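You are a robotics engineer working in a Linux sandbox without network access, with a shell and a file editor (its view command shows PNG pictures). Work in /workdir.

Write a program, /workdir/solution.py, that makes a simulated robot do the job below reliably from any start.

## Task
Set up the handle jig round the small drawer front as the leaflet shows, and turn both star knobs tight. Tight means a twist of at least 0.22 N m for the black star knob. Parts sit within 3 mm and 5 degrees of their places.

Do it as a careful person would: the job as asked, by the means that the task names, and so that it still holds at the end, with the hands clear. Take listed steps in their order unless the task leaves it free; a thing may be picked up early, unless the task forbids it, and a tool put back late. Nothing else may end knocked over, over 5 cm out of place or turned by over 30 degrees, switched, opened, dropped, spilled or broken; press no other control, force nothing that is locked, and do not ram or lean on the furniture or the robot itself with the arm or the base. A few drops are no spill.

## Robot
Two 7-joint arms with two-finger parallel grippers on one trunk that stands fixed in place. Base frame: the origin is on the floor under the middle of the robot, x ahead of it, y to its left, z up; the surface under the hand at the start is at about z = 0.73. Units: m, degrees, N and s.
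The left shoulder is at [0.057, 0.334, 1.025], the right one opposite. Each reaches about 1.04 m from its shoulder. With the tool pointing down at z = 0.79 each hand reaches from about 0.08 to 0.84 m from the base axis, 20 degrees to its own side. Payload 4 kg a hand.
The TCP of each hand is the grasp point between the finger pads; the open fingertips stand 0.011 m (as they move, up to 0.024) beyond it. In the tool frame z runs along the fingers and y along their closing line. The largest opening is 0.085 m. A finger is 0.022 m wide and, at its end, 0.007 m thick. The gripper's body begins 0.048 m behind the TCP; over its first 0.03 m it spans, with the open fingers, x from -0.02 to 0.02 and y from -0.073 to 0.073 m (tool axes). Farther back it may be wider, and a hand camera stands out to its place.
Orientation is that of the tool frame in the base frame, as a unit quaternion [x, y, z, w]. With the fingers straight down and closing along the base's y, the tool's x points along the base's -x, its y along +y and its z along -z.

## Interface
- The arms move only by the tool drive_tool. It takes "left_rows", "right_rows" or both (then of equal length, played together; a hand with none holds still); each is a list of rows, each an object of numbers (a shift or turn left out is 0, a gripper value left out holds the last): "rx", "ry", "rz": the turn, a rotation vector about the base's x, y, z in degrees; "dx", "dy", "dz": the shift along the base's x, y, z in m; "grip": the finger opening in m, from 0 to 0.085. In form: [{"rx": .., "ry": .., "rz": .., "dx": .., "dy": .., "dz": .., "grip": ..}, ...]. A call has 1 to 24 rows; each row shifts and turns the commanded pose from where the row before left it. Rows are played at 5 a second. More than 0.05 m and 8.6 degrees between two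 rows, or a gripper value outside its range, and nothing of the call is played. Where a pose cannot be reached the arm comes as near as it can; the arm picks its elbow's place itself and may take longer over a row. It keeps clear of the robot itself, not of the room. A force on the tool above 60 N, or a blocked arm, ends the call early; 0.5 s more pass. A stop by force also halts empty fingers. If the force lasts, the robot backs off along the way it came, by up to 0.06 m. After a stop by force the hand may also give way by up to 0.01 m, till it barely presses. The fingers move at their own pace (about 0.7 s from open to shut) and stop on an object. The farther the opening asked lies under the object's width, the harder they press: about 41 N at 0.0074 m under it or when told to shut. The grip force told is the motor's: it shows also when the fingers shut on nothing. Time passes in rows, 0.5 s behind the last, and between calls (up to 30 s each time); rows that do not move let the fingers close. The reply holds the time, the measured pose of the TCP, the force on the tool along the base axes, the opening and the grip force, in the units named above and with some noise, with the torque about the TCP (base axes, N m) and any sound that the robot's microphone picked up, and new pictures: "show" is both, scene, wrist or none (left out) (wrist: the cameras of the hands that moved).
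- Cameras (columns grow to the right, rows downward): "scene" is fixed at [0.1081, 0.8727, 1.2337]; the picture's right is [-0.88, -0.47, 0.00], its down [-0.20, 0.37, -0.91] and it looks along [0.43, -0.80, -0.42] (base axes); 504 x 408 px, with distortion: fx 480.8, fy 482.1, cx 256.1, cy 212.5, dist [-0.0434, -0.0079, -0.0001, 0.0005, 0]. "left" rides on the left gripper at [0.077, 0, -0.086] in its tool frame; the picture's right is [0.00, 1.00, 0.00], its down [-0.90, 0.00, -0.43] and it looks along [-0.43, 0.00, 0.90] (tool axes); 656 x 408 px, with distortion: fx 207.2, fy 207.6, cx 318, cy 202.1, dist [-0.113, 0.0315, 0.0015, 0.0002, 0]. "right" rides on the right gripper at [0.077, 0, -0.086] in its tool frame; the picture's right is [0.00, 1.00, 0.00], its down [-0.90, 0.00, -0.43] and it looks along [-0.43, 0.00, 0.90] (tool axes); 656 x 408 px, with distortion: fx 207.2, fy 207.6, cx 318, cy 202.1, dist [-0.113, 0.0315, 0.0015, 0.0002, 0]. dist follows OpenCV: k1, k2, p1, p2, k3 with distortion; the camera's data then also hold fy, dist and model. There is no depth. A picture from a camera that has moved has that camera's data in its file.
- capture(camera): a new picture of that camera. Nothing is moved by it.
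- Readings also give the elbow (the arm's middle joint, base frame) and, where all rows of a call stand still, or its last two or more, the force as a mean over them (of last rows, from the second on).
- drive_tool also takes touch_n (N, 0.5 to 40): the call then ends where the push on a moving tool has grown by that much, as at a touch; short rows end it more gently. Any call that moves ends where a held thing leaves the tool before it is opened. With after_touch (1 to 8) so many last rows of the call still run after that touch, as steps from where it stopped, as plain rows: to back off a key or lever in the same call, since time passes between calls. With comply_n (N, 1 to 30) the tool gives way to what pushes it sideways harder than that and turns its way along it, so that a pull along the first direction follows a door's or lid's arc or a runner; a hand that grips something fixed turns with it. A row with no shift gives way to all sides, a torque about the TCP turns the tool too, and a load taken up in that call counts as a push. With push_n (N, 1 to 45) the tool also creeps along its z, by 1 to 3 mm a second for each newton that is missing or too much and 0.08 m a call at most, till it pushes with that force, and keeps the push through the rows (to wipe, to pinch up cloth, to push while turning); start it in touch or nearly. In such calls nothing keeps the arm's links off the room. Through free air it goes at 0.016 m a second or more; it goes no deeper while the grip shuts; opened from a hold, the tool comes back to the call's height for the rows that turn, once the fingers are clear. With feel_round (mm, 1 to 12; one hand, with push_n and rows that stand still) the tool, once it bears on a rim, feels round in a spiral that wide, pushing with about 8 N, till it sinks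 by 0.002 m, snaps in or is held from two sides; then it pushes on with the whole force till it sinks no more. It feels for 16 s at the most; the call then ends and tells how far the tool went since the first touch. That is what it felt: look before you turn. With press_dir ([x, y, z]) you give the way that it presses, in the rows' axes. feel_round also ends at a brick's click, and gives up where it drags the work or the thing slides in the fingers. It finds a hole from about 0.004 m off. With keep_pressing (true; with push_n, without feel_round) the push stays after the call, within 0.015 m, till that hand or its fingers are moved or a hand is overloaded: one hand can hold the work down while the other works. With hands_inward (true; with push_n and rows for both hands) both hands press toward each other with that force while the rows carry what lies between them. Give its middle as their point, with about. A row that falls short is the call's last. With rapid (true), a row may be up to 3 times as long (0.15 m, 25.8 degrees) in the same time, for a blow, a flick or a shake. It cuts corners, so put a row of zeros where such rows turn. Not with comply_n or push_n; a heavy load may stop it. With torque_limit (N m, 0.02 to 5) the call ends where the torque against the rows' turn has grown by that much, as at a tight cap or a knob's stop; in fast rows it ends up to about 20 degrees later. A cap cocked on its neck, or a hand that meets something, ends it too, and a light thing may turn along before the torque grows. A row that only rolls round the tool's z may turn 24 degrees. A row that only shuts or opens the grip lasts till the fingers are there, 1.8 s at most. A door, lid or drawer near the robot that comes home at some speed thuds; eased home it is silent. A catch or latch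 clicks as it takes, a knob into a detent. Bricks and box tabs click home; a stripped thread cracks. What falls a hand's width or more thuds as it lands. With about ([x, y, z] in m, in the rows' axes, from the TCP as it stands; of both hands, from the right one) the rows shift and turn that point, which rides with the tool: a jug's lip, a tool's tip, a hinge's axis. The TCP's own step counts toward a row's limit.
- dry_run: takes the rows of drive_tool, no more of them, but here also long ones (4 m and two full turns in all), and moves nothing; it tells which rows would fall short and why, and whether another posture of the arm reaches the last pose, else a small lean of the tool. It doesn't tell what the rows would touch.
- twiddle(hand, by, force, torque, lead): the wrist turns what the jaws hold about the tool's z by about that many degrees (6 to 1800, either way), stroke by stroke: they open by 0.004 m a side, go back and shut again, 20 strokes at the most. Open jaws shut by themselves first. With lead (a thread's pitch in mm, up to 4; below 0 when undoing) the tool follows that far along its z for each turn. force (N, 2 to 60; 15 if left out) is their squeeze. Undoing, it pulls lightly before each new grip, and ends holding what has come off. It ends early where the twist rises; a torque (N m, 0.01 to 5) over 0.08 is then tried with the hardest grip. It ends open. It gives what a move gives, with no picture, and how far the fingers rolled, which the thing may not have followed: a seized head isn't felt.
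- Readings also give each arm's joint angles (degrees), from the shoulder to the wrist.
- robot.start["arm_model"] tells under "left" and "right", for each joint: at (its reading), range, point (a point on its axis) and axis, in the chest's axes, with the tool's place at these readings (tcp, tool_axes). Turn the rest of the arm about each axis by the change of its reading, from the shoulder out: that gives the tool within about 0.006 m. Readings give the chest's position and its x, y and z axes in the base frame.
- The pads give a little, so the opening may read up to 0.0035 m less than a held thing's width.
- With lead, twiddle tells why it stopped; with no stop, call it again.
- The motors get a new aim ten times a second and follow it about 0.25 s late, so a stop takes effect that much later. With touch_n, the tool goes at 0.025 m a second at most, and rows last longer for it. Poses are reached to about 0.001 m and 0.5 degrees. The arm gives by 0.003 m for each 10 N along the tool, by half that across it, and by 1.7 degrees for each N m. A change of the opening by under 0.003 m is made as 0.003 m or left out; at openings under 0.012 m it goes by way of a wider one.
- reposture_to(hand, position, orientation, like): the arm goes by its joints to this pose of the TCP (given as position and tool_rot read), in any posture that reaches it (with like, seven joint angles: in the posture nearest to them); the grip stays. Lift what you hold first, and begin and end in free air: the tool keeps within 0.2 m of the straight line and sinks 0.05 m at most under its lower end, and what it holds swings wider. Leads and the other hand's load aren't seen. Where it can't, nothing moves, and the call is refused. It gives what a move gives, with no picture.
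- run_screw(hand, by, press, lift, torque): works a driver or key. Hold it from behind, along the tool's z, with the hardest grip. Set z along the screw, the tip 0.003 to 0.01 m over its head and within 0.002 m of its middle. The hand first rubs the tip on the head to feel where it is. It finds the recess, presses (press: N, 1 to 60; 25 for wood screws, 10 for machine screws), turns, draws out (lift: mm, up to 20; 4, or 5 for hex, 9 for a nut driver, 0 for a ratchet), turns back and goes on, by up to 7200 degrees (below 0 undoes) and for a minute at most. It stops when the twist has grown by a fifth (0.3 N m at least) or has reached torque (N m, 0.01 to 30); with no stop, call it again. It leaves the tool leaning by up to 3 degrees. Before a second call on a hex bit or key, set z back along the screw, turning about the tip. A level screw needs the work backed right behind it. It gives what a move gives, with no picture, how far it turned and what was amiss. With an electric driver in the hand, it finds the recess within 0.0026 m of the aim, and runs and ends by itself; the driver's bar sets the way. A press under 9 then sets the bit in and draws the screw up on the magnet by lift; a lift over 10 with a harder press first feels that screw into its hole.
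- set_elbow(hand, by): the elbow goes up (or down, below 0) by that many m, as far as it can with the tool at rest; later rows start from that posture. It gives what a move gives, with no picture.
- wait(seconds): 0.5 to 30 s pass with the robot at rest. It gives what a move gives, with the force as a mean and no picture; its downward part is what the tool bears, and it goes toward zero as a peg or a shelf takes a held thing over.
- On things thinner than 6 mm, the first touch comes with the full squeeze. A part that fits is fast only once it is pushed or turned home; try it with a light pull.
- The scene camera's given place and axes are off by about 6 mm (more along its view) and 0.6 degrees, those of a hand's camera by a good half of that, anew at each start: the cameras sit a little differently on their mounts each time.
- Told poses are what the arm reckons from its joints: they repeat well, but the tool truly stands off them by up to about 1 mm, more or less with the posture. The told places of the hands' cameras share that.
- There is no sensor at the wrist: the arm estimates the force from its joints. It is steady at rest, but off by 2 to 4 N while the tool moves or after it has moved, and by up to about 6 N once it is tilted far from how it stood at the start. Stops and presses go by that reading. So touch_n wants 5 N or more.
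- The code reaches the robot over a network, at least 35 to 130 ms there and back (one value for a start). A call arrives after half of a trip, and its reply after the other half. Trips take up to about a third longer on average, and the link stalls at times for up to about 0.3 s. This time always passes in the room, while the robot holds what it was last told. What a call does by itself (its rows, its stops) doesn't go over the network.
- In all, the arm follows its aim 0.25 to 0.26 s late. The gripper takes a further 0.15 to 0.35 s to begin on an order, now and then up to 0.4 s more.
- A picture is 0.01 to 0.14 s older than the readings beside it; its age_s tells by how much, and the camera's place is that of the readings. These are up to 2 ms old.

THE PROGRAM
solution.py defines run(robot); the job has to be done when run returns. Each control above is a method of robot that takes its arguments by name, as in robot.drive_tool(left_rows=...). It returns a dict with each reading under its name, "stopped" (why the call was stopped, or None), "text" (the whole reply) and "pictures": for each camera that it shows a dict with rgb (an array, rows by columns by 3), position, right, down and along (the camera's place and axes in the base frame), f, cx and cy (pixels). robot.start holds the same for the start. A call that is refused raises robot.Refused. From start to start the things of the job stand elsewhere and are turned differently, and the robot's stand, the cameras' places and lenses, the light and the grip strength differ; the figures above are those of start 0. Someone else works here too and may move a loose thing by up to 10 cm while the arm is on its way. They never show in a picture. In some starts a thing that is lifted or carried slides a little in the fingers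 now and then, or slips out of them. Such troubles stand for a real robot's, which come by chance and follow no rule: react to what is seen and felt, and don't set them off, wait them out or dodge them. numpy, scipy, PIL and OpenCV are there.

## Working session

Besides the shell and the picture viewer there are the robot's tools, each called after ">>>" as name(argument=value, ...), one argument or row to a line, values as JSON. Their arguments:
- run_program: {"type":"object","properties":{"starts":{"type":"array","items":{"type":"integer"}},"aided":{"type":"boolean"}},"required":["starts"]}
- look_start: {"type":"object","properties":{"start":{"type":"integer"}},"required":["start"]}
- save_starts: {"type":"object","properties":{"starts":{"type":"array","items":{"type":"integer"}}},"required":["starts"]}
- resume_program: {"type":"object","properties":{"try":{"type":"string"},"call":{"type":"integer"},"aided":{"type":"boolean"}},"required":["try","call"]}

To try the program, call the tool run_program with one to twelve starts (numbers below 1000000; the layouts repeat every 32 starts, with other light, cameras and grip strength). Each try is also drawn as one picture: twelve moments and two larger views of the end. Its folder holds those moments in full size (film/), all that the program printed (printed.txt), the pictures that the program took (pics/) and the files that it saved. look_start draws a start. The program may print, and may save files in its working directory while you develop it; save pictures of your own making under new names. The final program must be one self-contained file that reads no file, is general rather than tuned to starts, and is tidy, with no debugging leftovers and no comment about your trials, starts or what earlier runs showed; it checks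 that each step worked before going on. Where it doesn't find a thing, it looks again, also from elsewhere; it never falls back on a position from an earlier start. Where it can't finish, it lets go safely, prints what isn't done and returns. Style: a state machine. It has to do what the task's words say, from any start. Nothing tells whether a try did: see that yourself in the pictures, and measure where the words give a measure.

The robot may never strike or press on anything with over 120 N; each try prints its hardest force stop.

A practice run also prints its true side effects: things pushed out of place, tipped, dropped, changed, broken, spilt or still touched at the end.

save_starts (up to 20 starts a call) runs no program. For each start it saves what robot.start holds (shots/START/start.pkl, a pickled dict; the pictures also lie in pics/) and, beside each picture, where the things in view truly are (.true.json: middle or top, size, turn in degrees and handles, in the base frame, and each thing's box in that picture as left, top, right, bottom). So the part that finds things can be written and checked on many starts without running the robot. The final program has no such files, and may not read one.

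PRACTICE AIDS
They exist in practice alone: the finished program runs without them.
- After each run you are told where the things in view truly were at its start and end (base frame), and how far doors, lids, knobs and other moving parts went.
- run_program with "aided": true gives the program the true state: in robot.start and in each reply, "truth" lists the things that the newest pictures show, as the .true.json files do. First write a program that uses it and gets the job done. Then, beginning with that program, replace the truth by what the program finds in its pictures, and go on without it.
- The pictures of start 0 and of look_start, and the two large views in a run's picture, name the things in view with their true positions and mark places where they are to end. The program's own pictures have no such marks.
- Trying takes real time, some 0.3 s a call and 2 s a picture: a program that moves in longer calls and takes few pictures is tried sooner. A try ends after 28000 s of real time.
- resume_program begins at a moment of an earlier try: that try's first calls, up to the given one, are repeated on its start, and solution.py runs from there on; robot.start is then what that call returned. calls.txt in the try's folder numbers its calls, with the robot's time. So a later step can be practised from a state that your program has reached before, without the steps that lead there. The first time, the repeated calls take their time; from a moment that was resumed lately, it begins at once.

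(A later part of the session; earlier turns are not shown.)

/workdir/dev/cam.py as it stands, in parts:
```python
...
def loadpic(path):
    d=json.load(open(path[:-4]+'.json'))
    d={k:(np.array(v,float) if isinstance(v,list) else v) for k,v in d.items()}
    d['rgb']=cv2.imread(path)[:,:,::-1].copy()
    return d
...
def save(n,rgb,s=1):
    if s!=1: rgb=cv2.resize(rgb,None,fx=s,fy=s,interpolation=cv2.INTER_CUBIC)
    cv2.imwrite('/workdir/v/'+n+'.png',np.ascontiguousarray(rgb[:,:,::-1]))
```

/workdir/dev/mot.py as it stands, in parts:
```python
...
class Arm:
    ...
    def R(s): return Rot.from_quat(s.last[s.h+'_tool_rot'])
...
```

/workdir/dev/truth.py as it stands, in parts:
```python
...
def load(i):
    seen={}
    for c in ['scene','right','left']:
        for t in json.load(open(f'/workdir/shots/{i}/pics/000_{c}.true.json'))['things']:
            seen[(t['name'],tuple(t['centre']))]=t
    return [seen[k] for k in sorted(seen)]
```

View /workdir/v/o.png

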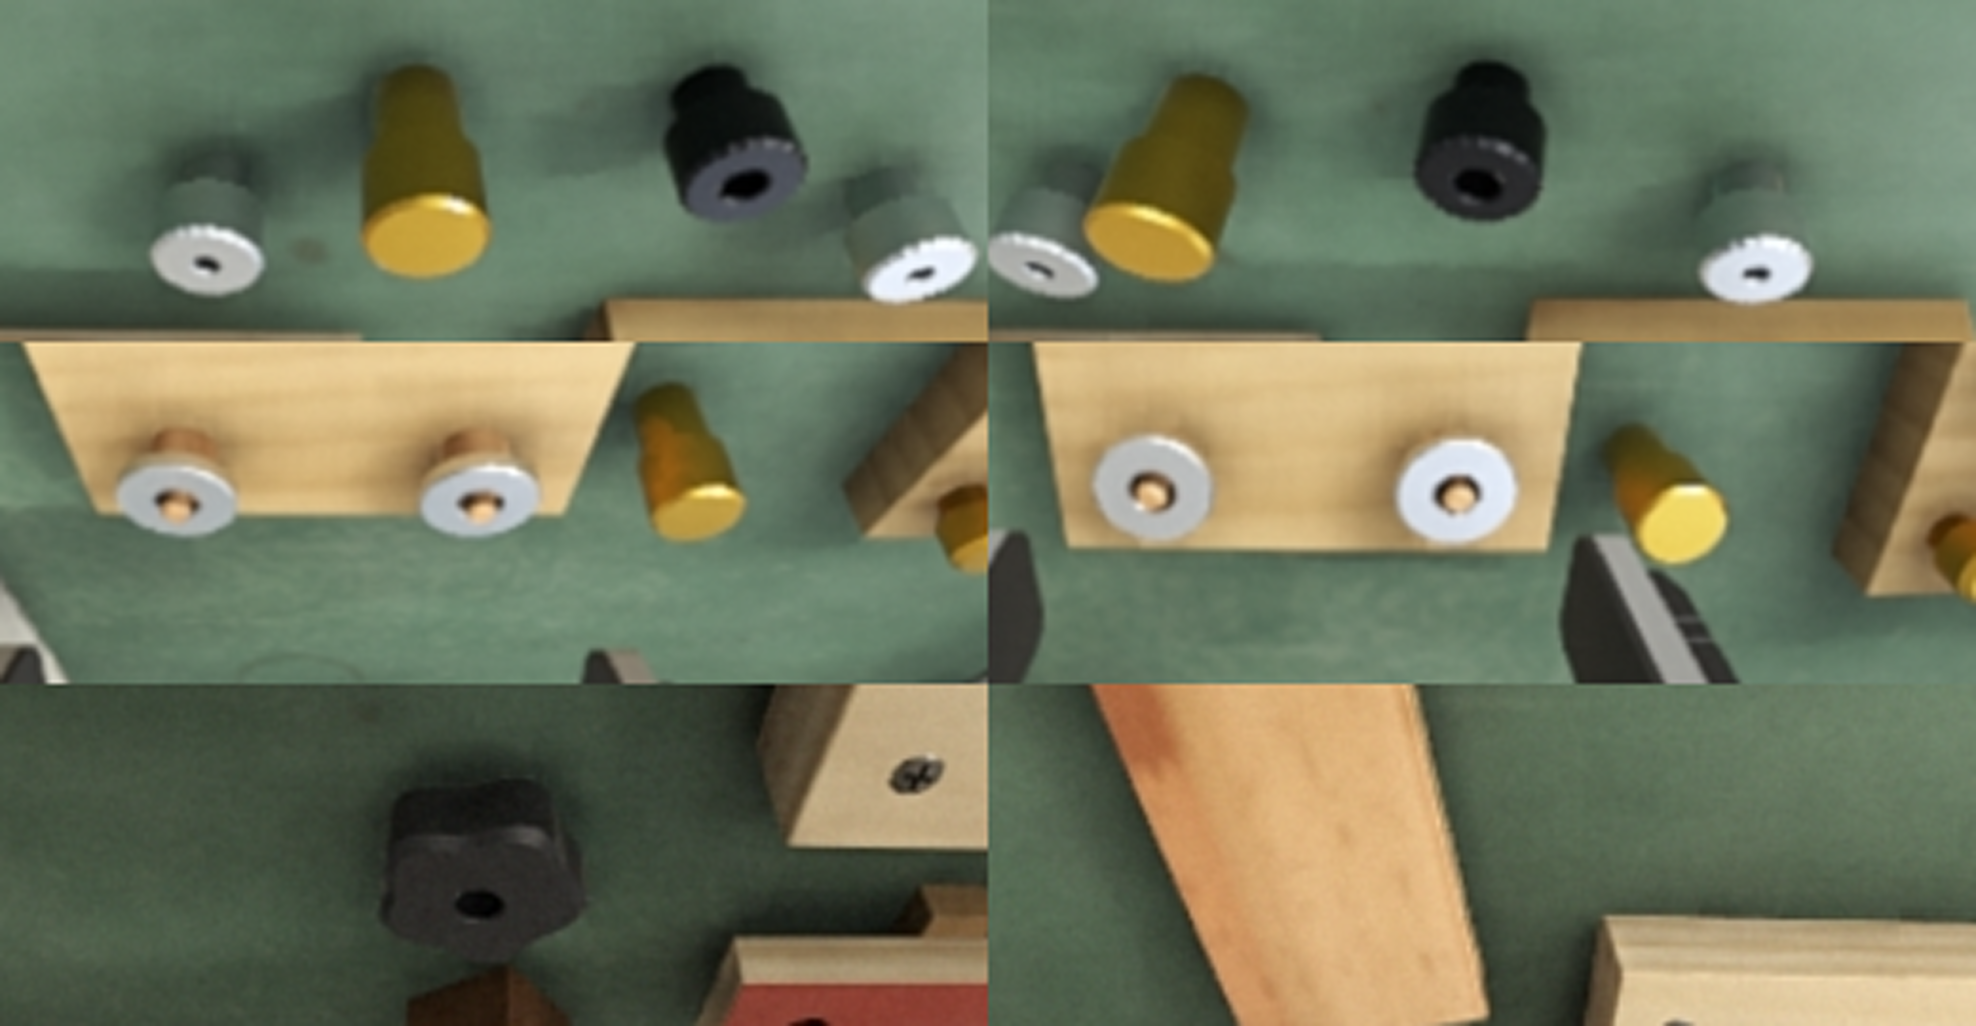

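View /workdir/v/o2.png

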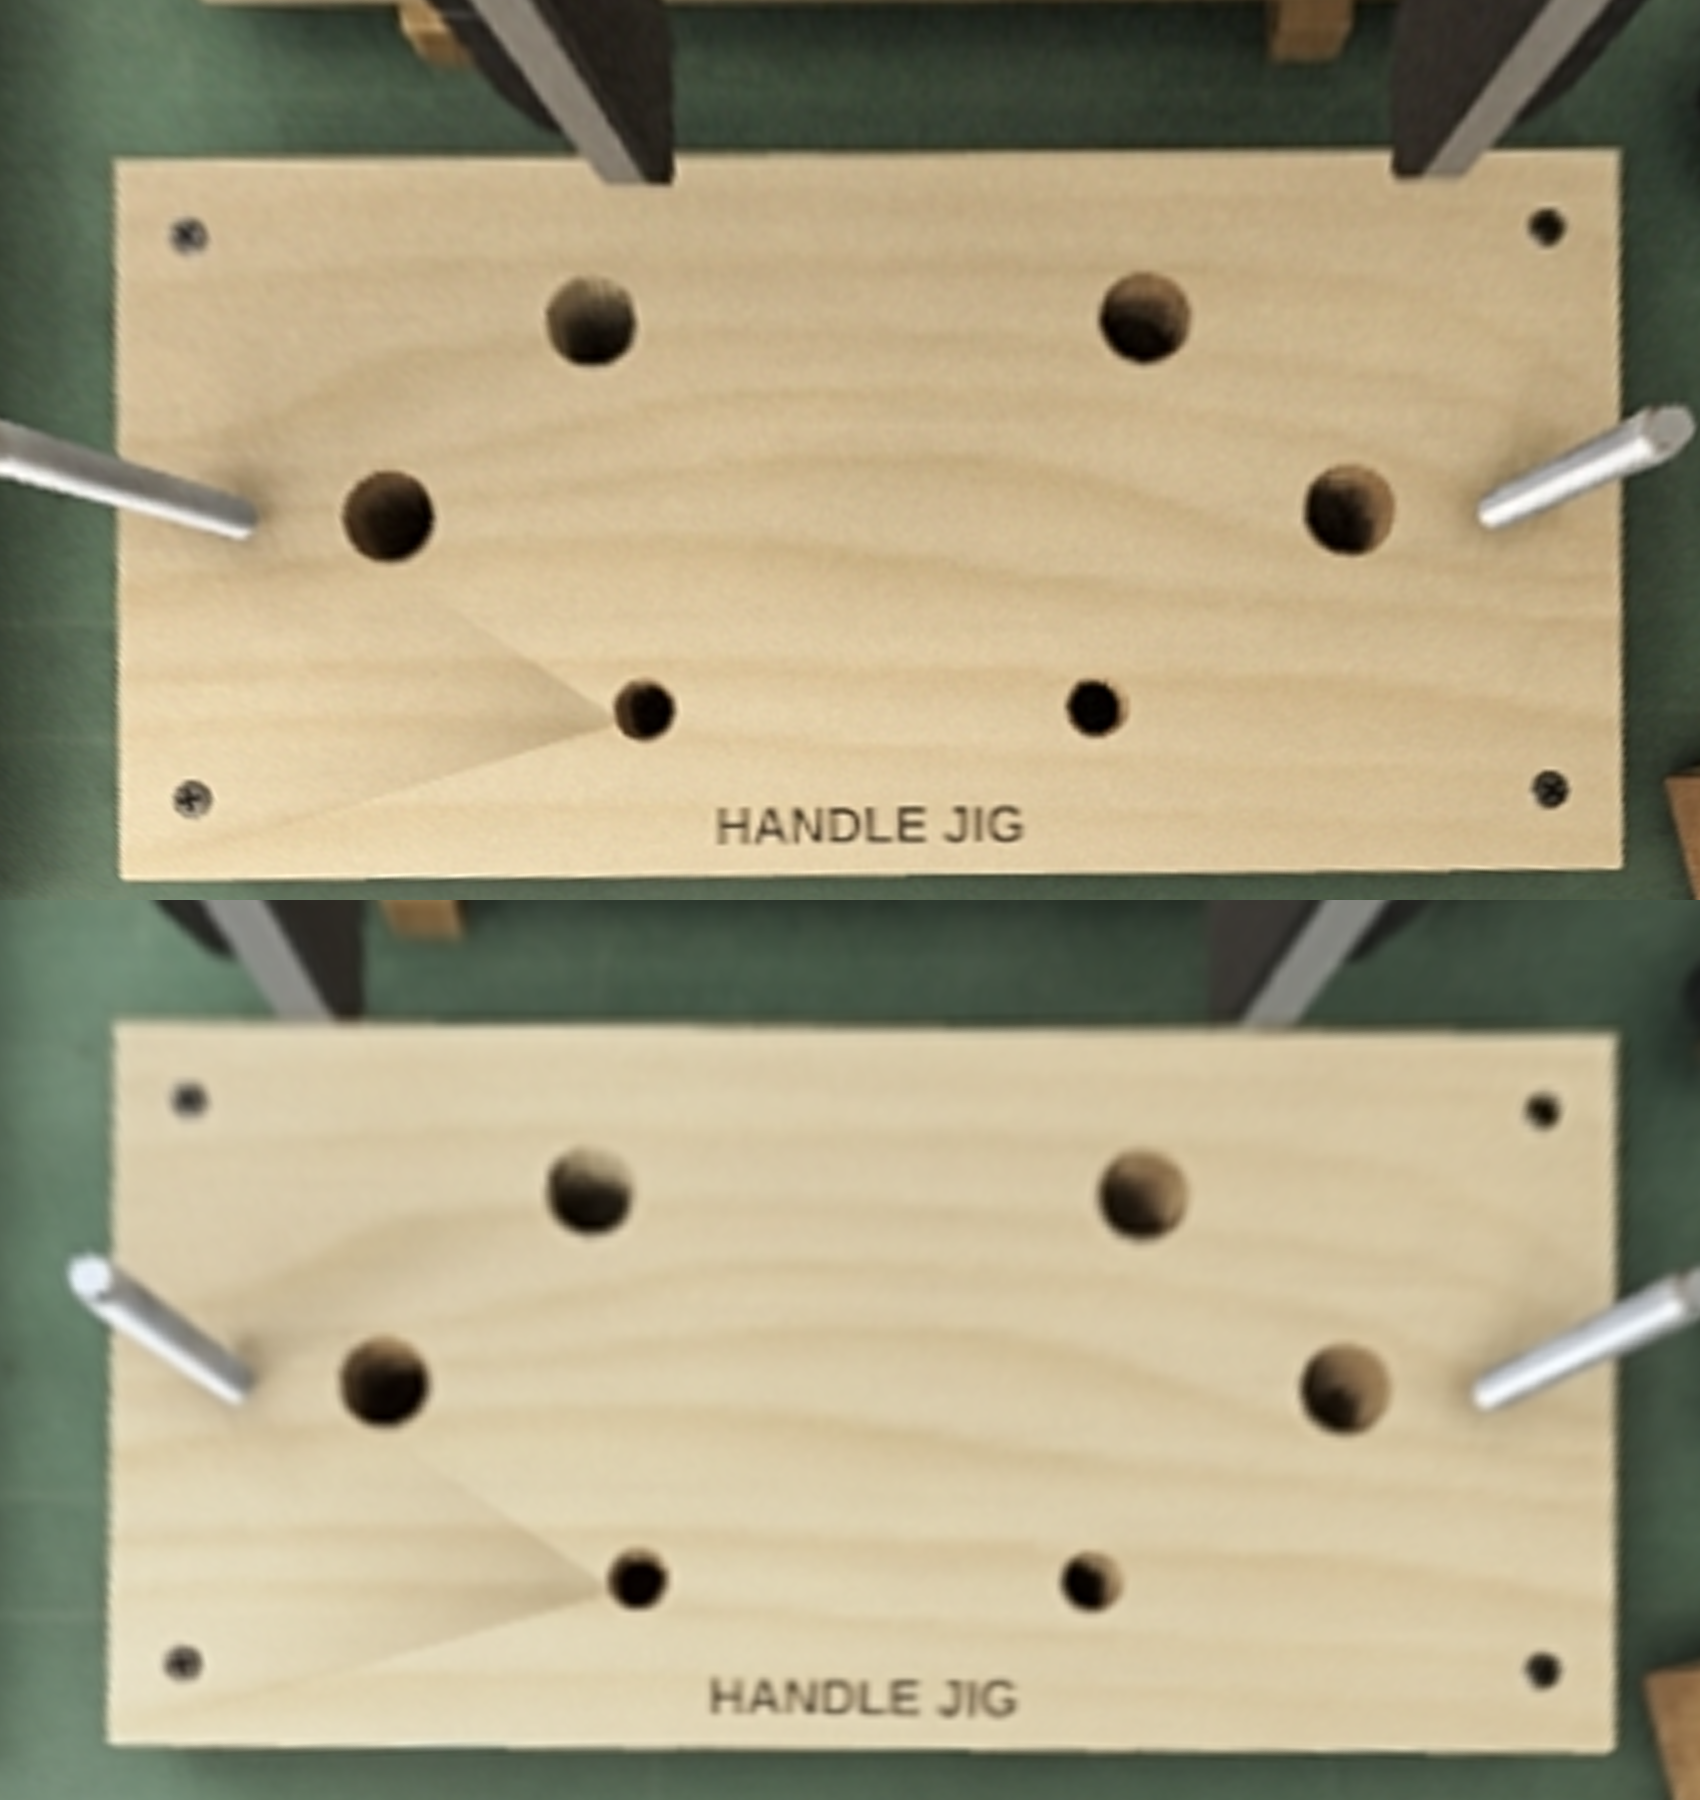

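```bash
cd /workdir && python3 - <<'E'
import sys,glob; sys.path.insert(0,'/workdir/dev')
from cam import *
from scipy.spatial.transform import Rotation as Rot
np.set_printoptions(precision=4,suppress=True,linewidth=200)
for i in list(range(0,32,2))+[32,33]:
    s=pickle.load(open(f'/workdir/shots/{i}/start.pkl','rb'))
    for h in ('left','right'):
        p=s['pictures'][h]; R=Rot.from_quat(s[h+'_tool_rot']).as_matrix()
        print(i,h[0],np.array(s[h+'_position']),R.T@(p['position']-s[h+'_position']),R.T@p['along'],p['f'],p['cx'],p['cy'],p['dist'][:2],p['rgb'].shape[:2],np.round(s[h+'_joint angles']).astype(int))
E
```

```text
0 l [0.4677 0.2777 1.0222] [ 0.0772 -0.0001 -0.0871] [-0.4282  0.0007  0.9037] 207.2 318.0 202.1 [-0.113   0.0315] (408, 656) [-34  27 -62  91  24  76 149]
0 r [ 0.4238 -0.1796  1.0682] [ 0.0776  0.0001 -0.0862] [-0.428  -0.      0.9039] 207.2 318.0 202.1 [-0.113   0.0315] (408, 656) [-13  17 -47  88  12  80 145]
2 l [0.4635 0.2839 1.0349] [ 0.077   0.0004 -0.0868] [-0.4292 -0.0001  0.9032] 207.2 318.0 202.1 [-0.113   0.0315] (408, 656) [-38  28 -68  90  27  80 147]
2 r [ 0.5158 -0.1699  1.0076] [ 0.0761  0.0005 -0.0863] [-0.429  -0.0011  0.9033] 207.2 318.0 202.1 [-0.113   0.0315] (408, 656) [ -6  31 -42  80  21  77 143]
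4 l [0.5    0.2128 1.0119] [ 0.0771 -0.0002 -0.0869] [-0.4304 -0.0005  0.9026] 207.2 318.0 202.1 [-0.113   0.0315] (408, 656) [-14  28 -45  85  20  75 147]
4 r [ 0.4285 -0.1662  1.0705] [ 0.0776 -0.0001 -0.086 ] [-0.4308 -0.0003  0.9024] 207.2 318.0 202.1 [-0.113   0.0315] (408, 656) [ -9  18 -45  86  13  81 144]
6 l [0.5187 0.1615 0.9984] [ 0.0767 -0.0003 -0.0869] [-0.431   0.0019  0.9023] 207.2 318.0 202.1 [-0.113   0.0315] (408, 656) [  3  30 -28  80  14  74 148]
6 r [ 0.4643 -0.2825  1.0821] [ 0.0768 -0.0009 -0.0858] [-0.4309  0.0017  0.9024] 207.2 318.0 202.1 [-0.113   0.0315] (408, 656) [-40  31 -79  83  30  90 144]
8 l [0.5193 0.16   0.9965] [ 0.0767 -0.0003 -0.0869] [-0.4301  0.0004  0.9027] 207.2 318.0 202.1 [-0.113   0.0315] (408, 656) [ -4  33 -41  80  22  76 142]
8 r [ 0.5133 -0.1783  1.0056] [ 0.0764 -0.001  -0.0862] [-0.429   0.0005  0.9034] 207.2 318.0 202.1 [-0.113   0.0315] (408, 656) [-10  32 -48  81  24  77 141]
10 l [0.5302 0.3345 0.9952] [ 0.0764 -0.0004 -0.0869] [-0.4308 -0.0009  0.9025] 207.2 318.0 202.1 [-0.113   0.0315] (408, 656) [-38  42 -71  83  40  82 147]
10 r [ 0.4492 -0.0974  1.051 ] [ 0.0761 -0.0008 -0.086 ] [-0.4304 -0.0012  0.9026] 207.2 318.0 202.1 [-0.113   0.0315] (408, 656) [ 14  22 -24  80   9  80 141]
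12 l [0.4114 0.2044 1.0766] [ 0.0765 -0.0008 -0.0875] [-0.4289  0.0021  0.9033] 207.2 318.0 202.1 [-0.113   0.0315] (408, 656) [ -5  11 -30  90   6  80 155]
12 r [ 0.5033 -0.2035  1.0243] [ 0.0765 -0.001  -0.0855] [-0.4307 -0.0003  0.9025] 207.2 318.0 202.1 [-0.113   0.0315] (408, 656) [-15  30 -51  82  24  79 144]
14 l [0.4931 0.3818 1.0626] [ 0.0766 -0.0005 -0.0871] [-0.4293 -0.0013  0.9032] 207.2 318.0 202.1 [-0.113   0.0315] (408, 656) [  33   24   60   84  -21   84 -152]
14 r [ 0.4567 -0.0549  1.0158] [ 0.0762 -0.0005 -0.0858] [-0.4299 -0.0016  0.9028] 207.2 318.0 202.1 [-0.113   0.0315] (408, 656) [ 26  26 -13  79   6  75 140]
16 l [0.4684 0.2759 1.0749] [ 0.0763 -0.0005 -0.0869] [-0.432   0.0011  0.9019] 207.2 318.0 202.1 [-0.113   0.0315] (408, 656) [-35  26 -65  84  23  86 150]
16 r [ 0.4314 -0.1595  1.0886] [ 0.0762 -0.0006 -0.0862] [-0.4306  0.0008  0.9026] 207.2 318.0 202.1 [-0.113   0.0315] (408, 656) [ -7  18 -44  82  12  84 143]
18 l [0.4712 0.2706 1.0739] [ 0.0771 -0.0003 -0.0864] [-0.4322 -0.0011  0.9018] 207.2 318.0 202.1 [-0.113   0.0315] (408, 656) [-36  30 -73  83  29  88 144]
18 r [ 0.4224 -0.1817  1.0879] [ 0.0771 -0.0006 -0.0863] [-0.4312 -0.0019  0.9023] 207.2 318.0 202.1 [-0.113   0.0315] (408, 656) [-20  19 -58  85  16  85 141]
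20 l [0.4396 0.1343 1.088 ] [ 0.0772 -0.0003 -0.0866] [-0.4315  0.0004  0.9021] 207.2 318.0 202.1 [-0.113   0.0315] (408, 656) [  9  18 -25  79   8  85 146]
20 r [ 0.4689 -0.2752  1.019 ] [ 0.077  -0.0008 -0.0859] [-0.4304 -0.0009  0.9026] 207.2 318.0 202.1 [-0.113   0.0315] (408, 656) [-38  34 -74  91  33  80 140]
22 l [0.4911 0.2325 1.0072] [ 0.0765 -0.0004 -0.087 ] [-0.4306 -0.0014  0.9026] 207.2 318.0 202.1 [-0.113   0.0315] (408, 656) [ -9  24 -32  88  13  72 156]
22 r [ 0.4362 -0.1451  1.0666] [ 0.0763 -0.001  -0.086 ] [-0.4303 -0.0024  0.9027] 207.2 318.0 202.1 [-0.113   0.0315] (408, 656) [  0  19 -37  84  11  81 143]
24 l [0.4938 0.2283 1.0496] [ 0.0765 -0.0002 -0.0868] [-0.4307 -0.0024  0.9025] 207.2 318.0 202.1 [-0.113   0.0315] (408, 656) [-26  33 -67  81  30  85 140]
24 r [ 0.4219 -0.184   1.091 ] [ 0.0769 -0.0009 -0.0858] [-0.4315 -0.0005  0.9021] 207.2 318.0 202.1 [-0.113   0.0315] (408, 656) [-20  19 -58  85  16  85 142]
26 l [0.4075 0.2125 1.0838] [ 0.0765 -0.0004 -0.0869] [-0.4292  0.0001  0.9033] 207.2 318.0 202.1 [-0.113   0.0315] (408, 656) [-14  11 -39  90   7  82 154]
26 r [ 0.4449 -0.1158  1.0504] [ 0.0768 -0.0007 -0.0861] [-0.4295 -0.0016  0.9031] 207.2 318.0 202.1 [-0.113   0.0315] (408, 656) [  7  22 -32  82  11  79 141]
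28 l [0.4431 0.1227 1.0874] [ 0.0768 -0.0005 -0.0871] [-0.4303  0.0002  0.9028] 207.2 318.0 202.1 [-0.113   0.0315] (408, 656) [  6  20 -33  78  11  85 142]
28 r [ 0.5085 -0.1923  1.0379] [ 0.0772 -0.0012 -0.0857] [-0.4309  0.0011  0.9024] 207.2 318.0 202.1 [-0.113   0.0315] (408, 656) [-13  31 -51  78  24  82 143]
30 l [0.4957 0.223  1.0639] [ 0.0765 -0.0004 -0.0872] [-0.43    0.0003  0.9028] 207.2 318.0 202.1 [-0.113   0.0315] (408, 656) [-25  33 -68  78  30  88 140]
30 r [ 0.4238 -0.179   1.0965] [ 0.0762 -0.001  -0.0859] [-0.4294 -0.0003  0.9031] 207.2 318.0 202.1 [-0.113   0.0315] (408, 656) [-18  18 -56  84  15  86 142]
32 l [0.4968 0.2199 1.0548] [ 0.0767  0.0006 -0.0871] [-0.4282 -0.0011  0.9037] 207.2 318.0 202.1 [-0.113   0.0315] (408, 656) [-19  28 -54  80  23  83 146]
32 r [ 0.5136 -0.1777  1.0359] [ 0.0768  0.001  -0.0859] [-0.4294 -0.0014  0.9031] 207.2 318.0 202.1 [-0.113   0.0315] (408, 656) [ -8  30 -45  77  21  81 144]
33 l [0.4713 0.2711 1.0691] [ 0.0765  0.0001 -0.0872] [-0.4297  0.0005  0.903 ] 207.2 318.0 202.1 [-0.113   0.0315] (408, 656) [-29  23 -55  84  19  83 154]
33 r [ 0.5126 -0.1817  1.0244] [ 0.076   0.0002 -0.086 ] [-0.4311  0.0005  0.9023] 207.2 318.0 202.1 [-0.113   0.0315] (408, 656) [-10  31 -47  79  23  80 143]
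```

```bash
cd /workdir && python3 - <<'E'
import sys,glob; sys.path.insert(0,'/workdir/dev')
from cam import *
ims=[cv2.resize(loadpic(f'/workdir/shots/{i}/pics/000_{"left" if i%2 else "right"}.png')['rgb'],None,fx=.6,fy=.6,interpolation=cv2.INTER_AREA) for i in range(35)]
save('o',np.vstack([np.hstack(ims[i*5:i*5+5]) for i in range(7)]))
E
```

```text
(no output)
```

View /workdir/v/o.png

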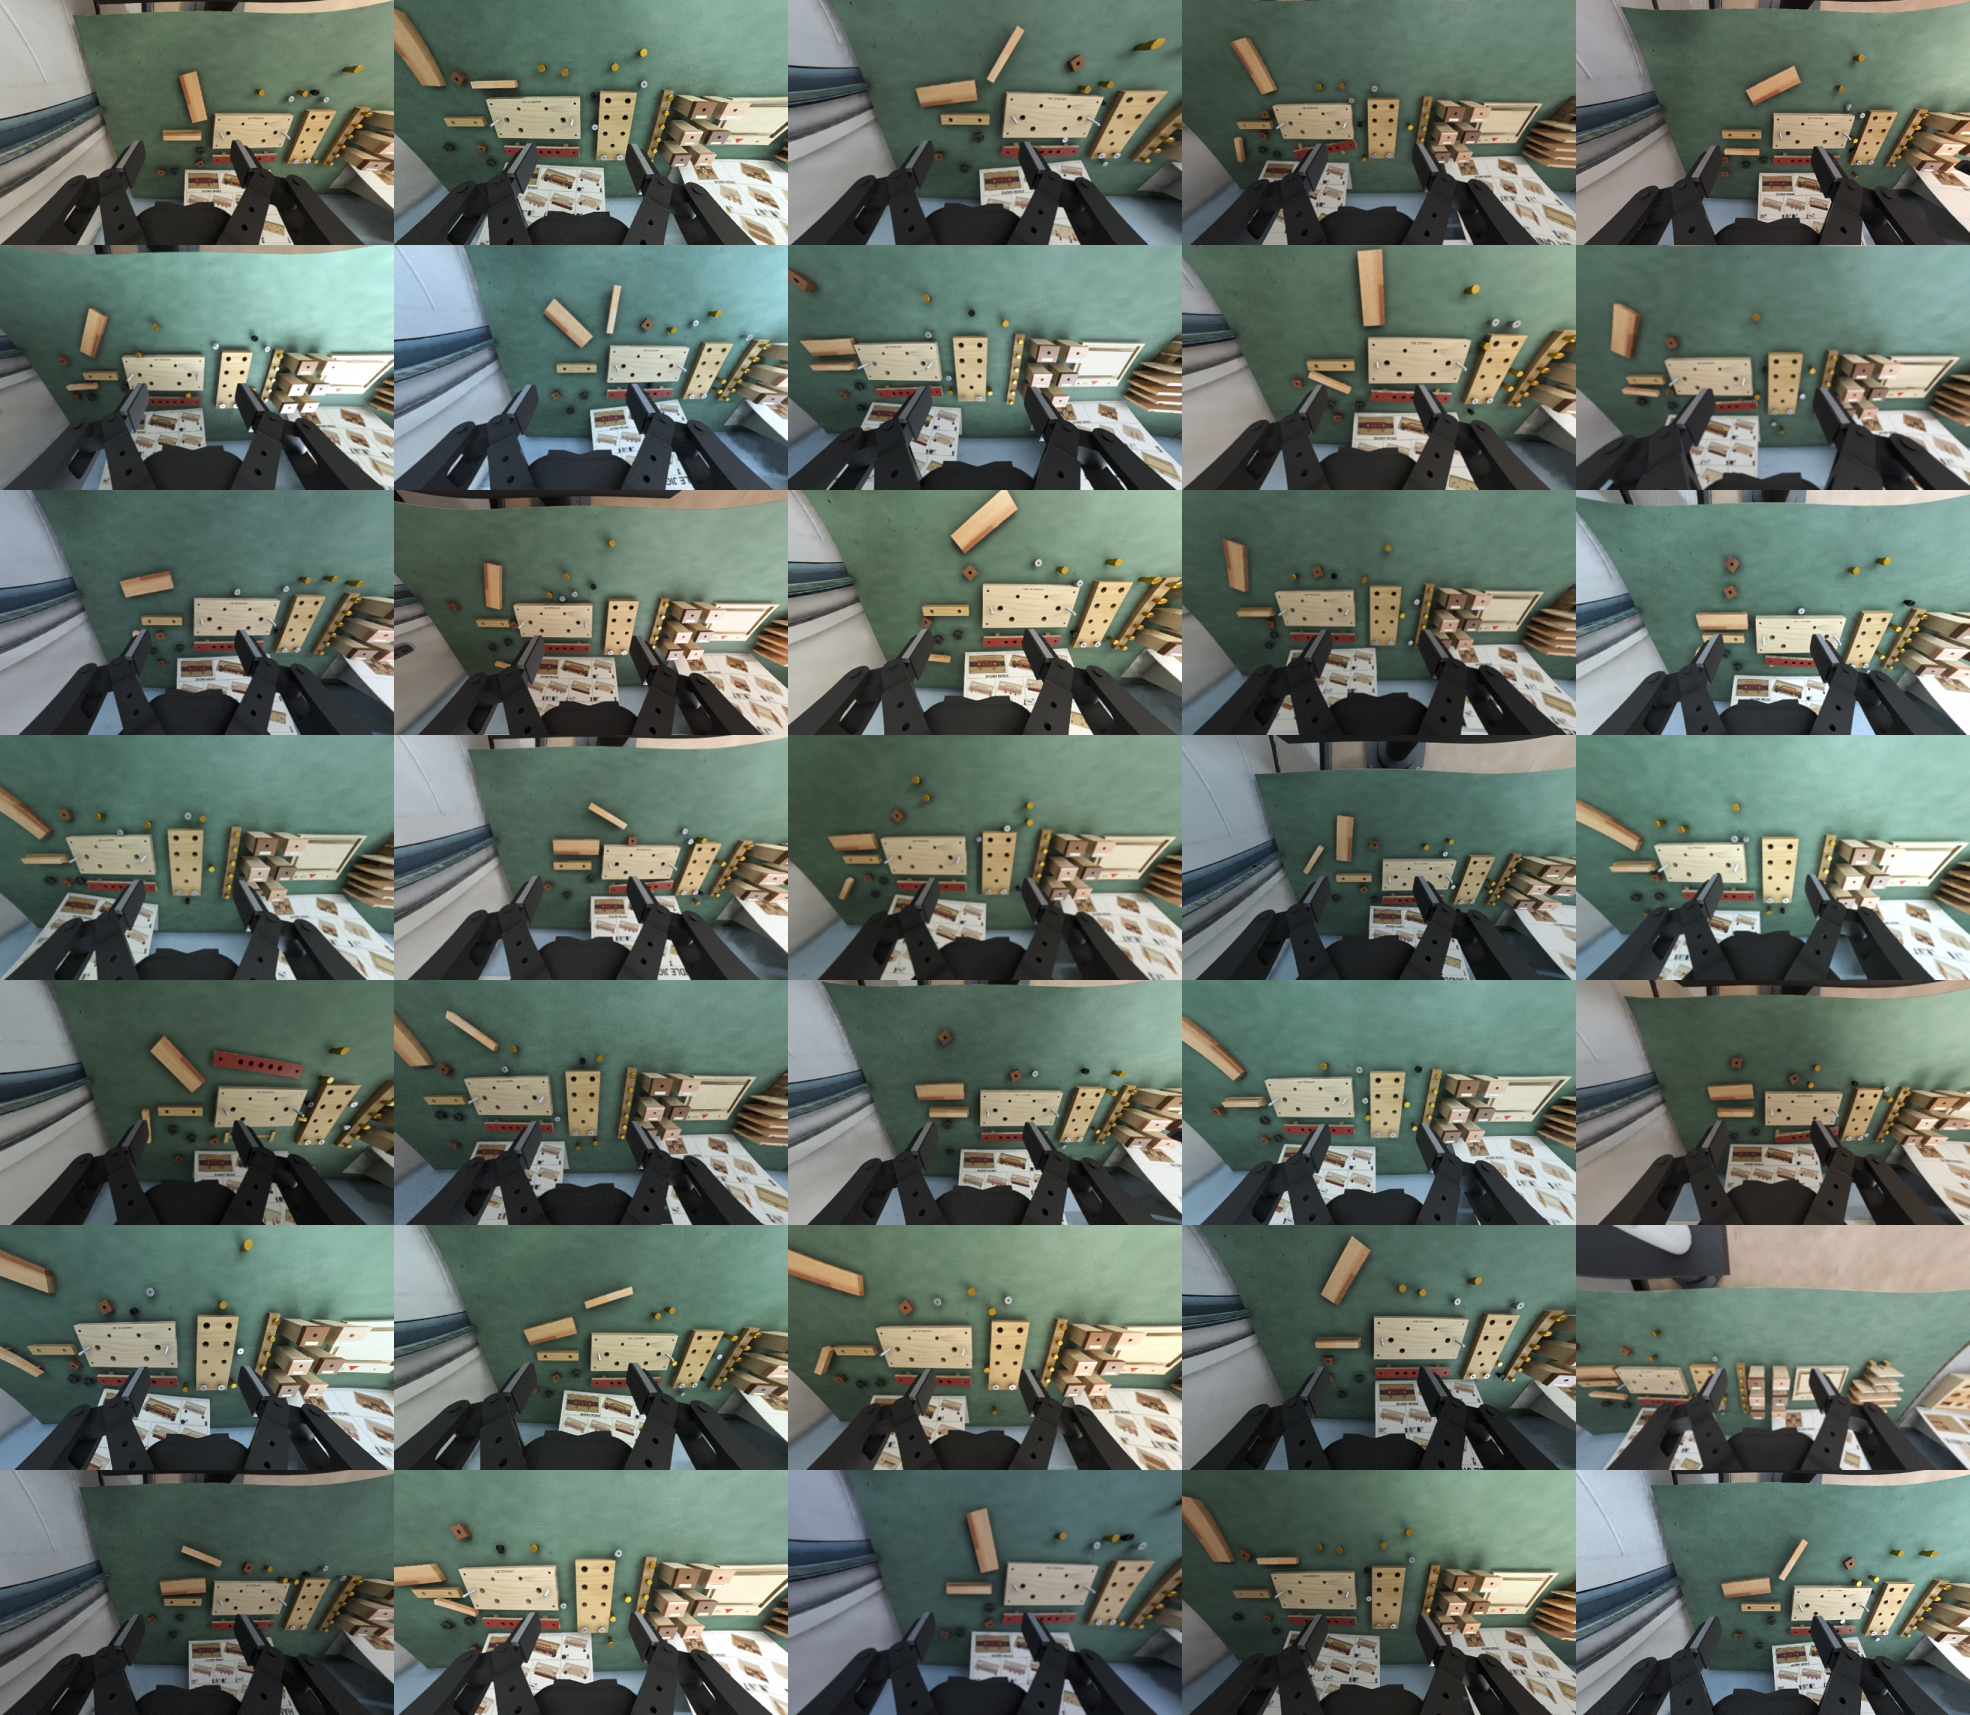

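```bash
cd /workdir && cat > dev/ba1.py <<'E'
import sys,glob; sys.path.insert(0,'/workdir/dev')
from cam import *
from scipy.spatial.transform import Rotation as Rot
from scipy.optimize import least_squares
from scipy.ndimage import map_coordinates, gaussian_filter
np.set_printoptions(precision=4,suppress=True,linewidth=200)
L=pickle.load(open('/workdir/runs/005_start0/log.pkl','rb'))
for l in L:
    R=Rot.from_quat(l['q']).as_matrix(); p=l['pic']
    print(l['hand'],l['p'],R.T@(p['position']-l['p']),R.T@p['along'],R.T@p['right'],p['age_s'])
for i in (29,14):
    s=pickle.load(open(f'/workdir/shots/{i}/start.pkl','rb')); print(s['text'])
for i in range(35):
    s=pickle.load(open(f'/workdir/shots/{i}/start.pkl','rb')); 
    if i%2: print(i,s['left_position'],s['left_joint angles'],s['right_position'],s['right_joint angles'],s['pictures']['left']['f'],s['chest position'])
E
python3 dev/ba1.py
```

```text
right [0.6002 0.0009 0.8794] [ 0.0779 -0.0006 -0.0855] [-0.4302  0.0017  0.9028] [ 0.0016  1.     -0.0012] 0.027
right [0.6195 0.0297 0.8308] [ 0.0778 -0.0002 -0.086 ] [-0.4288  0.001   0.9034] [-0.0003  1.     -0.0013] 0.026
right [ 0.6002 -0.0603  0.8202] [ 0.0779 -0.     -0.0858] [-0.4285  0.0007  0.9036] [ 0.0008  1.     -0.0005] 0.027
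right [0.5802 0.03   0.8591] [ 0.0781  0.0007 -0.0859] [-0.4295  0.0025  0.9031] [ 0.0011  1.     -0.0023] 0.024
right [0.5794 0.0162 0.8598] [ 0.0772  0.0007 -0.0859] [-0.4299  0.0021  0.9028] [ 0.0019  1.     -0.0014] 0.054
right [0.5796 0.0162 0.86  ] [ 0.0773  0.0008 -0.0859] [-0.4295  0.0016  0.903 ] [ 0.0017  1.     -0.001 ] 0.052
right [0.5795 0.0162 0.8599] [ 0.0772  0.0007 -0.0859] [-0.4294  0.0018  0.903 ] [ 0.0018  0.9999 -0.0011] 0.027
right [ 0.5888 -0.167   0.8042] [ 0.0778 -0.0002 -0.086 ] [-0.429   0.0026  0.9033] [ 0.0027  1.     -0.0016] 0.023
right [ 0.577  -0.1458  0.8009] [ 0.0779 -0.0001 -0.0861] [-0.4297  0.0013  0.903 ] [ 0.0005  1.     -0.0012] 0.044
right [ 0.7001 -0.14    0.8001] [ 0.0778 -0.0009 -0.0857] [-0.4293  0.0006  0.9031] [ 0.0003  1.     -0.0004] 0.028
right [ 0.6796 -0.1402  0.7997] [ 0.0777 -0.0006 -0.0867] [-0.4288  0.0008  0.9034] [ 0.0006  1.     -0.0006] 0.052
right [ 0.5087 -0.1329  0.8092] [ 0.0777 -0.0001 -0.0863] [-0.4275  0.0017  0.904 ] [ 0.0008  1.0001 -0.0015] 0.051
right [ 0.7195 -0.0398  0.8202] [ 0.0778 -0.0003 -0.0861] [-0.4291  0.0007  0.9032] [ 0.0008  1.     -0.0004] 0.04
left [0.4595 0.2495 0.7998] [ 0.0771  0.0002 -0.0871] [-0.4294  0.0016  0.9031] [ 0.0013  1.     -0.0012] 0.022
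left [0.4501 0.2    0.8007] [ 0.0764  0.0001 -0.0869] [-0.4296  0.0016  0.903 ] [ 0.0004  1.     -0.0017] 0.039
left [0.4495 0.2909 0.7997] [ 0.0768 -0.0001 -0.087 ] [-0.4283  0.0022  0.9037] [ 0.0001  1.     -0.0024] 0.046
left [0.7307 0.3258 0.8099] [ 0.0774 -0.0001 -0.0875] [-0.4301  0.0001  0.9028] [-0.0006  1.     -0.0005] 0.05
left [0.721  0.3238 0.8199] [ 0.0767 -0.0003 -0.0872] [-0.4284  0.0013  0.9036] [ 0.0006  1.     -0.0011] 0.023
left [0.6    0.1851 0.8208] [ 0.0773  0.0002 -0.087 ] [-0.4282 -0.0012  0.9036] [-0.      1.      0.0013] 0.04
left [0.5994 0.1849 0.8292] [ 0.0767 -0.     -0.0871] [-0.4293 -0.0004  0.9031] [-0.0019  1.     -0.0004] 0.041
left [0.72   0.1195 0.8297] [ 0.0773  0.0009 -0.0866] [-0.4281  0.0012  0.9038] [ 0.0021  1.     -0.0004] 0.027
left [0.5993 0.0804 0.8602] [ 0.0769 -0.0004 -0.0878] [-0.4264  0.0021  0.9045] [ 0.0007  1.     -0.002 ] 0.028
left [0.6002 0.1    0.8602] [ 0.0771 -0.0005 -0.087 ] [-0.4286  0.0006  0.9035] [0.0032 1.     0.0009] 0.035
left [0.6005 0.0997 0.8604] [ 0.0766 -0.0009 -0.087 ] [-0.4285 -0.0002  0.9036] [0.0022 1.     0.0013] 0.025
t: 0.0
left_position: [0.2907, 0.5917, 1.0744]
left_tool_rot: [0.0, 1.0, 0.0, 0.0]
left_contact_force: [0.0, 0.0, 0.0]
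left_moment: [0.0, 0.0, 0.0]
left_finger_gap: 0.0851
left_grip_force: 0.1
left_joint angles: [-44.9, 5.4, 4.3, 95.6, -0.4, 79.1, -130.7]
left_elbow: [0.0841, 0.362, 1.4441]
right_position: [0.4406, -0.1328, 1.0555]
right_tool_rot: [0.0, 1.0, 0.001, 0.0]
right_contact_force: [0.0, 0.0, 0.0]
right_moment: [0.0, 0.0, 0.0]
right_finger_gap: 0.0851
right_grip_force: 0.0
right_joint angles: [0.8, 20.7, -38.0, 84.0, 12.8, 79.6, 140.6]
right_elbow: [0.205, -0.335, 1.42]
chest position: [0.0, -0.0002, 1.0249]
chest axes: [[1.0, 0.0004, 0.0], [-0.0004, 1.0, 0.0], [0.0, 0.0, 1.0]]
t: 0.0
left_position: [0.4931, 0.3818, 1.0626]
left_tool_rot: [0.0, 1.0, 0.0, 0.001]
left_contact_force: [0.0, 0.0, 0.0]
left_moment: [0.0, 0.0, 0.0]
left_finger_gap: 0.0853
left_grip_force: 0.0
left_joint angles: [32.6, 24.0, 60.2, 83.9, -20.8, 84.0, -152.4]
left_elbow: [0.2131, 0.2419, 1.4069]
right_position: [0.4567, -0.0549, 1.0158]
right_tool_rot: [0.0, 1.0, 0.0, 0.0]
right_contact_force: [0.0, 0.0, 0.0]
right_moment: [0.0, 0.0, 0.0]
right_finger_gap: 0.0853
right_grip_force: 0.0
right_joint angles: [26.1, 26.0, -13.4, 79.3, 6.0, 75.4, 140.3]
right_elbow: [0.227, -0.254, 1.404]
chest position: [0.0, 0.0001, 1.0249]
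chest axes: [[1.0, 0.0, 0.0], [0.0, 1.0, 0.0], [0.0, 0.0, 1.0]]
1 [0.4959, 0.2221, 1.0325] [-11.4, 24.6, -38.2, 83.3, 15.3, 77.3, 152.4] [0.4475, -0.1062, 1.0621] [12.2, 21.2, -26.2, 79.5, 9.3, 81.4, 141.7] 207.2 [0.0001, 0.0, 1.0249]
3 [0.4626, 0.2853, 1.0856] [57.6, 24.4, 78.0, 86.2, -23.8, 88.5, -160.1] [0.5054, -0.2, 1.0198] [-14.9, 31.0, -51.6, 81.9, 24.3, 78.7, 142.6] 207.2 [0.0001, 0.0001, 1.0249]
5 [0.4297, 0.1628, 1.0747] [-0.5, 16.0, -33.2, 85.2, 8.8, 81.4, 147.0] [0.5027, -0.2055, 1.0277] [-15.9, 30.3, -52.1, 81.5, 23.9, 79.8, 143.8] 207.2 [-0.0, -0.0001, 1.0246]
7 [0.4812, 0.2518, 1.0669] [-4.7, 17.8, -21.0, 82.6, 6.4, 80.8, 163.5] [0.4918, -0.2314, 1.0493] [-26.3, 32.3, -66.6, 81.8, 29.5, 84.8, 140.6] 207.2 [-0.0001, -0.0, 1.0249]
9 [0.431, 0.16, 1.0536] [-5.2, 18.3, -40.7, 87.8, 12.1, 78.3, 143.4] [0.4938, -0.2271, 1.0492] [-25.5, 32.8, -66.8, 81.2, 30.0, 85.2, 139.8] 207.2 [-0.0001, 0.0, 1.025]
11 [0.4206, 0.1856, 1.0884] [-4.8, 13.3, -34.0, 86.0, 7.4, 83.1, 150.6] [0.4998, -0.2108, 1.0071] [-19.3, 32.5, -56.8, 84.9, 27.3, 77.5, 140.6] 207.2 [0.0001, 0.0002, 1.0249]
13 [0.4641, 0.2835, 1.0915] [-37.2, 25.1, -67.7, 81.8, 23.1, 88.2, 150.8] [0.4192, -0.1892, 1.0866] [-15.2, 15.2, -47.8, 86.6, 11.3, 83.1, 147.1] 207.2 [-0.0002, 0.0001, 1.0247]
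15 [0.4871, 0.241, 1.0485] [-5.4, 19.8, -24.3, 83.7, 8.2, 78.3, 160.7] [0.4856, -0.2462, 1.0054] [-28.6, 32.5, -64.1, 89.5, 29.8, 76.8, 141.0] 207.2 [-0.0, -0.0001, 1.025]
17 [0.4771, 0.2606, 1.0555] [-8.5, 17.8, -24.7, 85.2, 7.6, 78.7, 163.4] [0.4486, -0.0989, 1.0767] [15.8, 21.1, -22.4, 76.5, 7.9, 84.0, 142.4] 207.2 [0.0, -0.0002, 1.0247]
19 [0.4655, 0.2804, 1.0195] [135.6, -48.3, 81.7, 95.1, 47.8, 92.8, 125.1] [0.5194, -0.1579, 1.0085] [-1.3, 31.1, -36.7, 77.9, 18.4, 77.0, 144.6] 207.2 [-0.0001, 0.0, 1.0246]
21 [0.4937, 0.2279, 1.0584] [-13.0, 23.5, -39.9, 80.2, 15.0, 81.6, 153.2] [0.5211, -0.1522, 1.0103] [-2.7, 32.5, -40.8, 77.0, 20.8, 78.0, 142.3] 207.2 [0.0003, 0.0001, 1.0248]
23 [0.493, 0.2281, 1.0511] [-6.8, 21.6, -29.4, 81.6, 10.6, 79.4, 157.2] [0.5269, -0.1349, 1.0007] [5.1, 32.1, -30.5, 75.8, 16.3, 76.3, 144.4] 207.2 [0.0002, -0.0001, 1.0248]
25 [0.5027, 0.2074, 0.9943] [-9.2, 27.9, -38.1, 86.2, 17.6, 72.1, 148.8] [0.4291, -0.1646, 1.0993] [-8.8, 17.6, -45.7, 81.2, 12.6, 86.4, 143.7] 207.2 [-0.0001, 0.0001, 1.0248]
27 [0.4908, 0.2314, 1.0135] [-8.7, 23.1, -31.2, 87.2, 12.1, 73.2, 155.7] [0.449, -0.1006, 1.0682] [15.2, 21.1, -22.7, 78.0, 8.0, 82.3, 142.4] 207.2 [-0.0001, 0.0001, 1.0248]
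29 [0.2907, 0.5917, 1.0744] [-44.9, 5.4, 4.3, 95.6, -0.4, 79.1, -130.7] [0.4406, -0.1328, 1.0555] [0.8, 20.7, -38.0, 84.0, 12.8, 79.6, 140.6] 207.2 [0.0, -0.0002, 1.0249]
31 [0.5071, 0.1953, 1.0108] [-13.0, 31.1, -48.9, 82.4, 23.5, 77.1, 142.9] [0.493, -0.2289, 1.0125] [-24.8, 33.0, -62.8, 86.5, 29.6, 78.6, 140.0] 207.2 [0.0001, -0.0, 1.0251]
33 [0.4713, 0.2711, 1.0691] [-29.4, 22.7, -55.4, 84.1, 18.6, 82.9, 153.8] [0.5126, -0.1817, 1.0244] [-9.8, 31.2, -47.2, 78.6, 22.7, 80.0, 142.8] 207.2 [-0.0, -0.0001, 1.0247]
```

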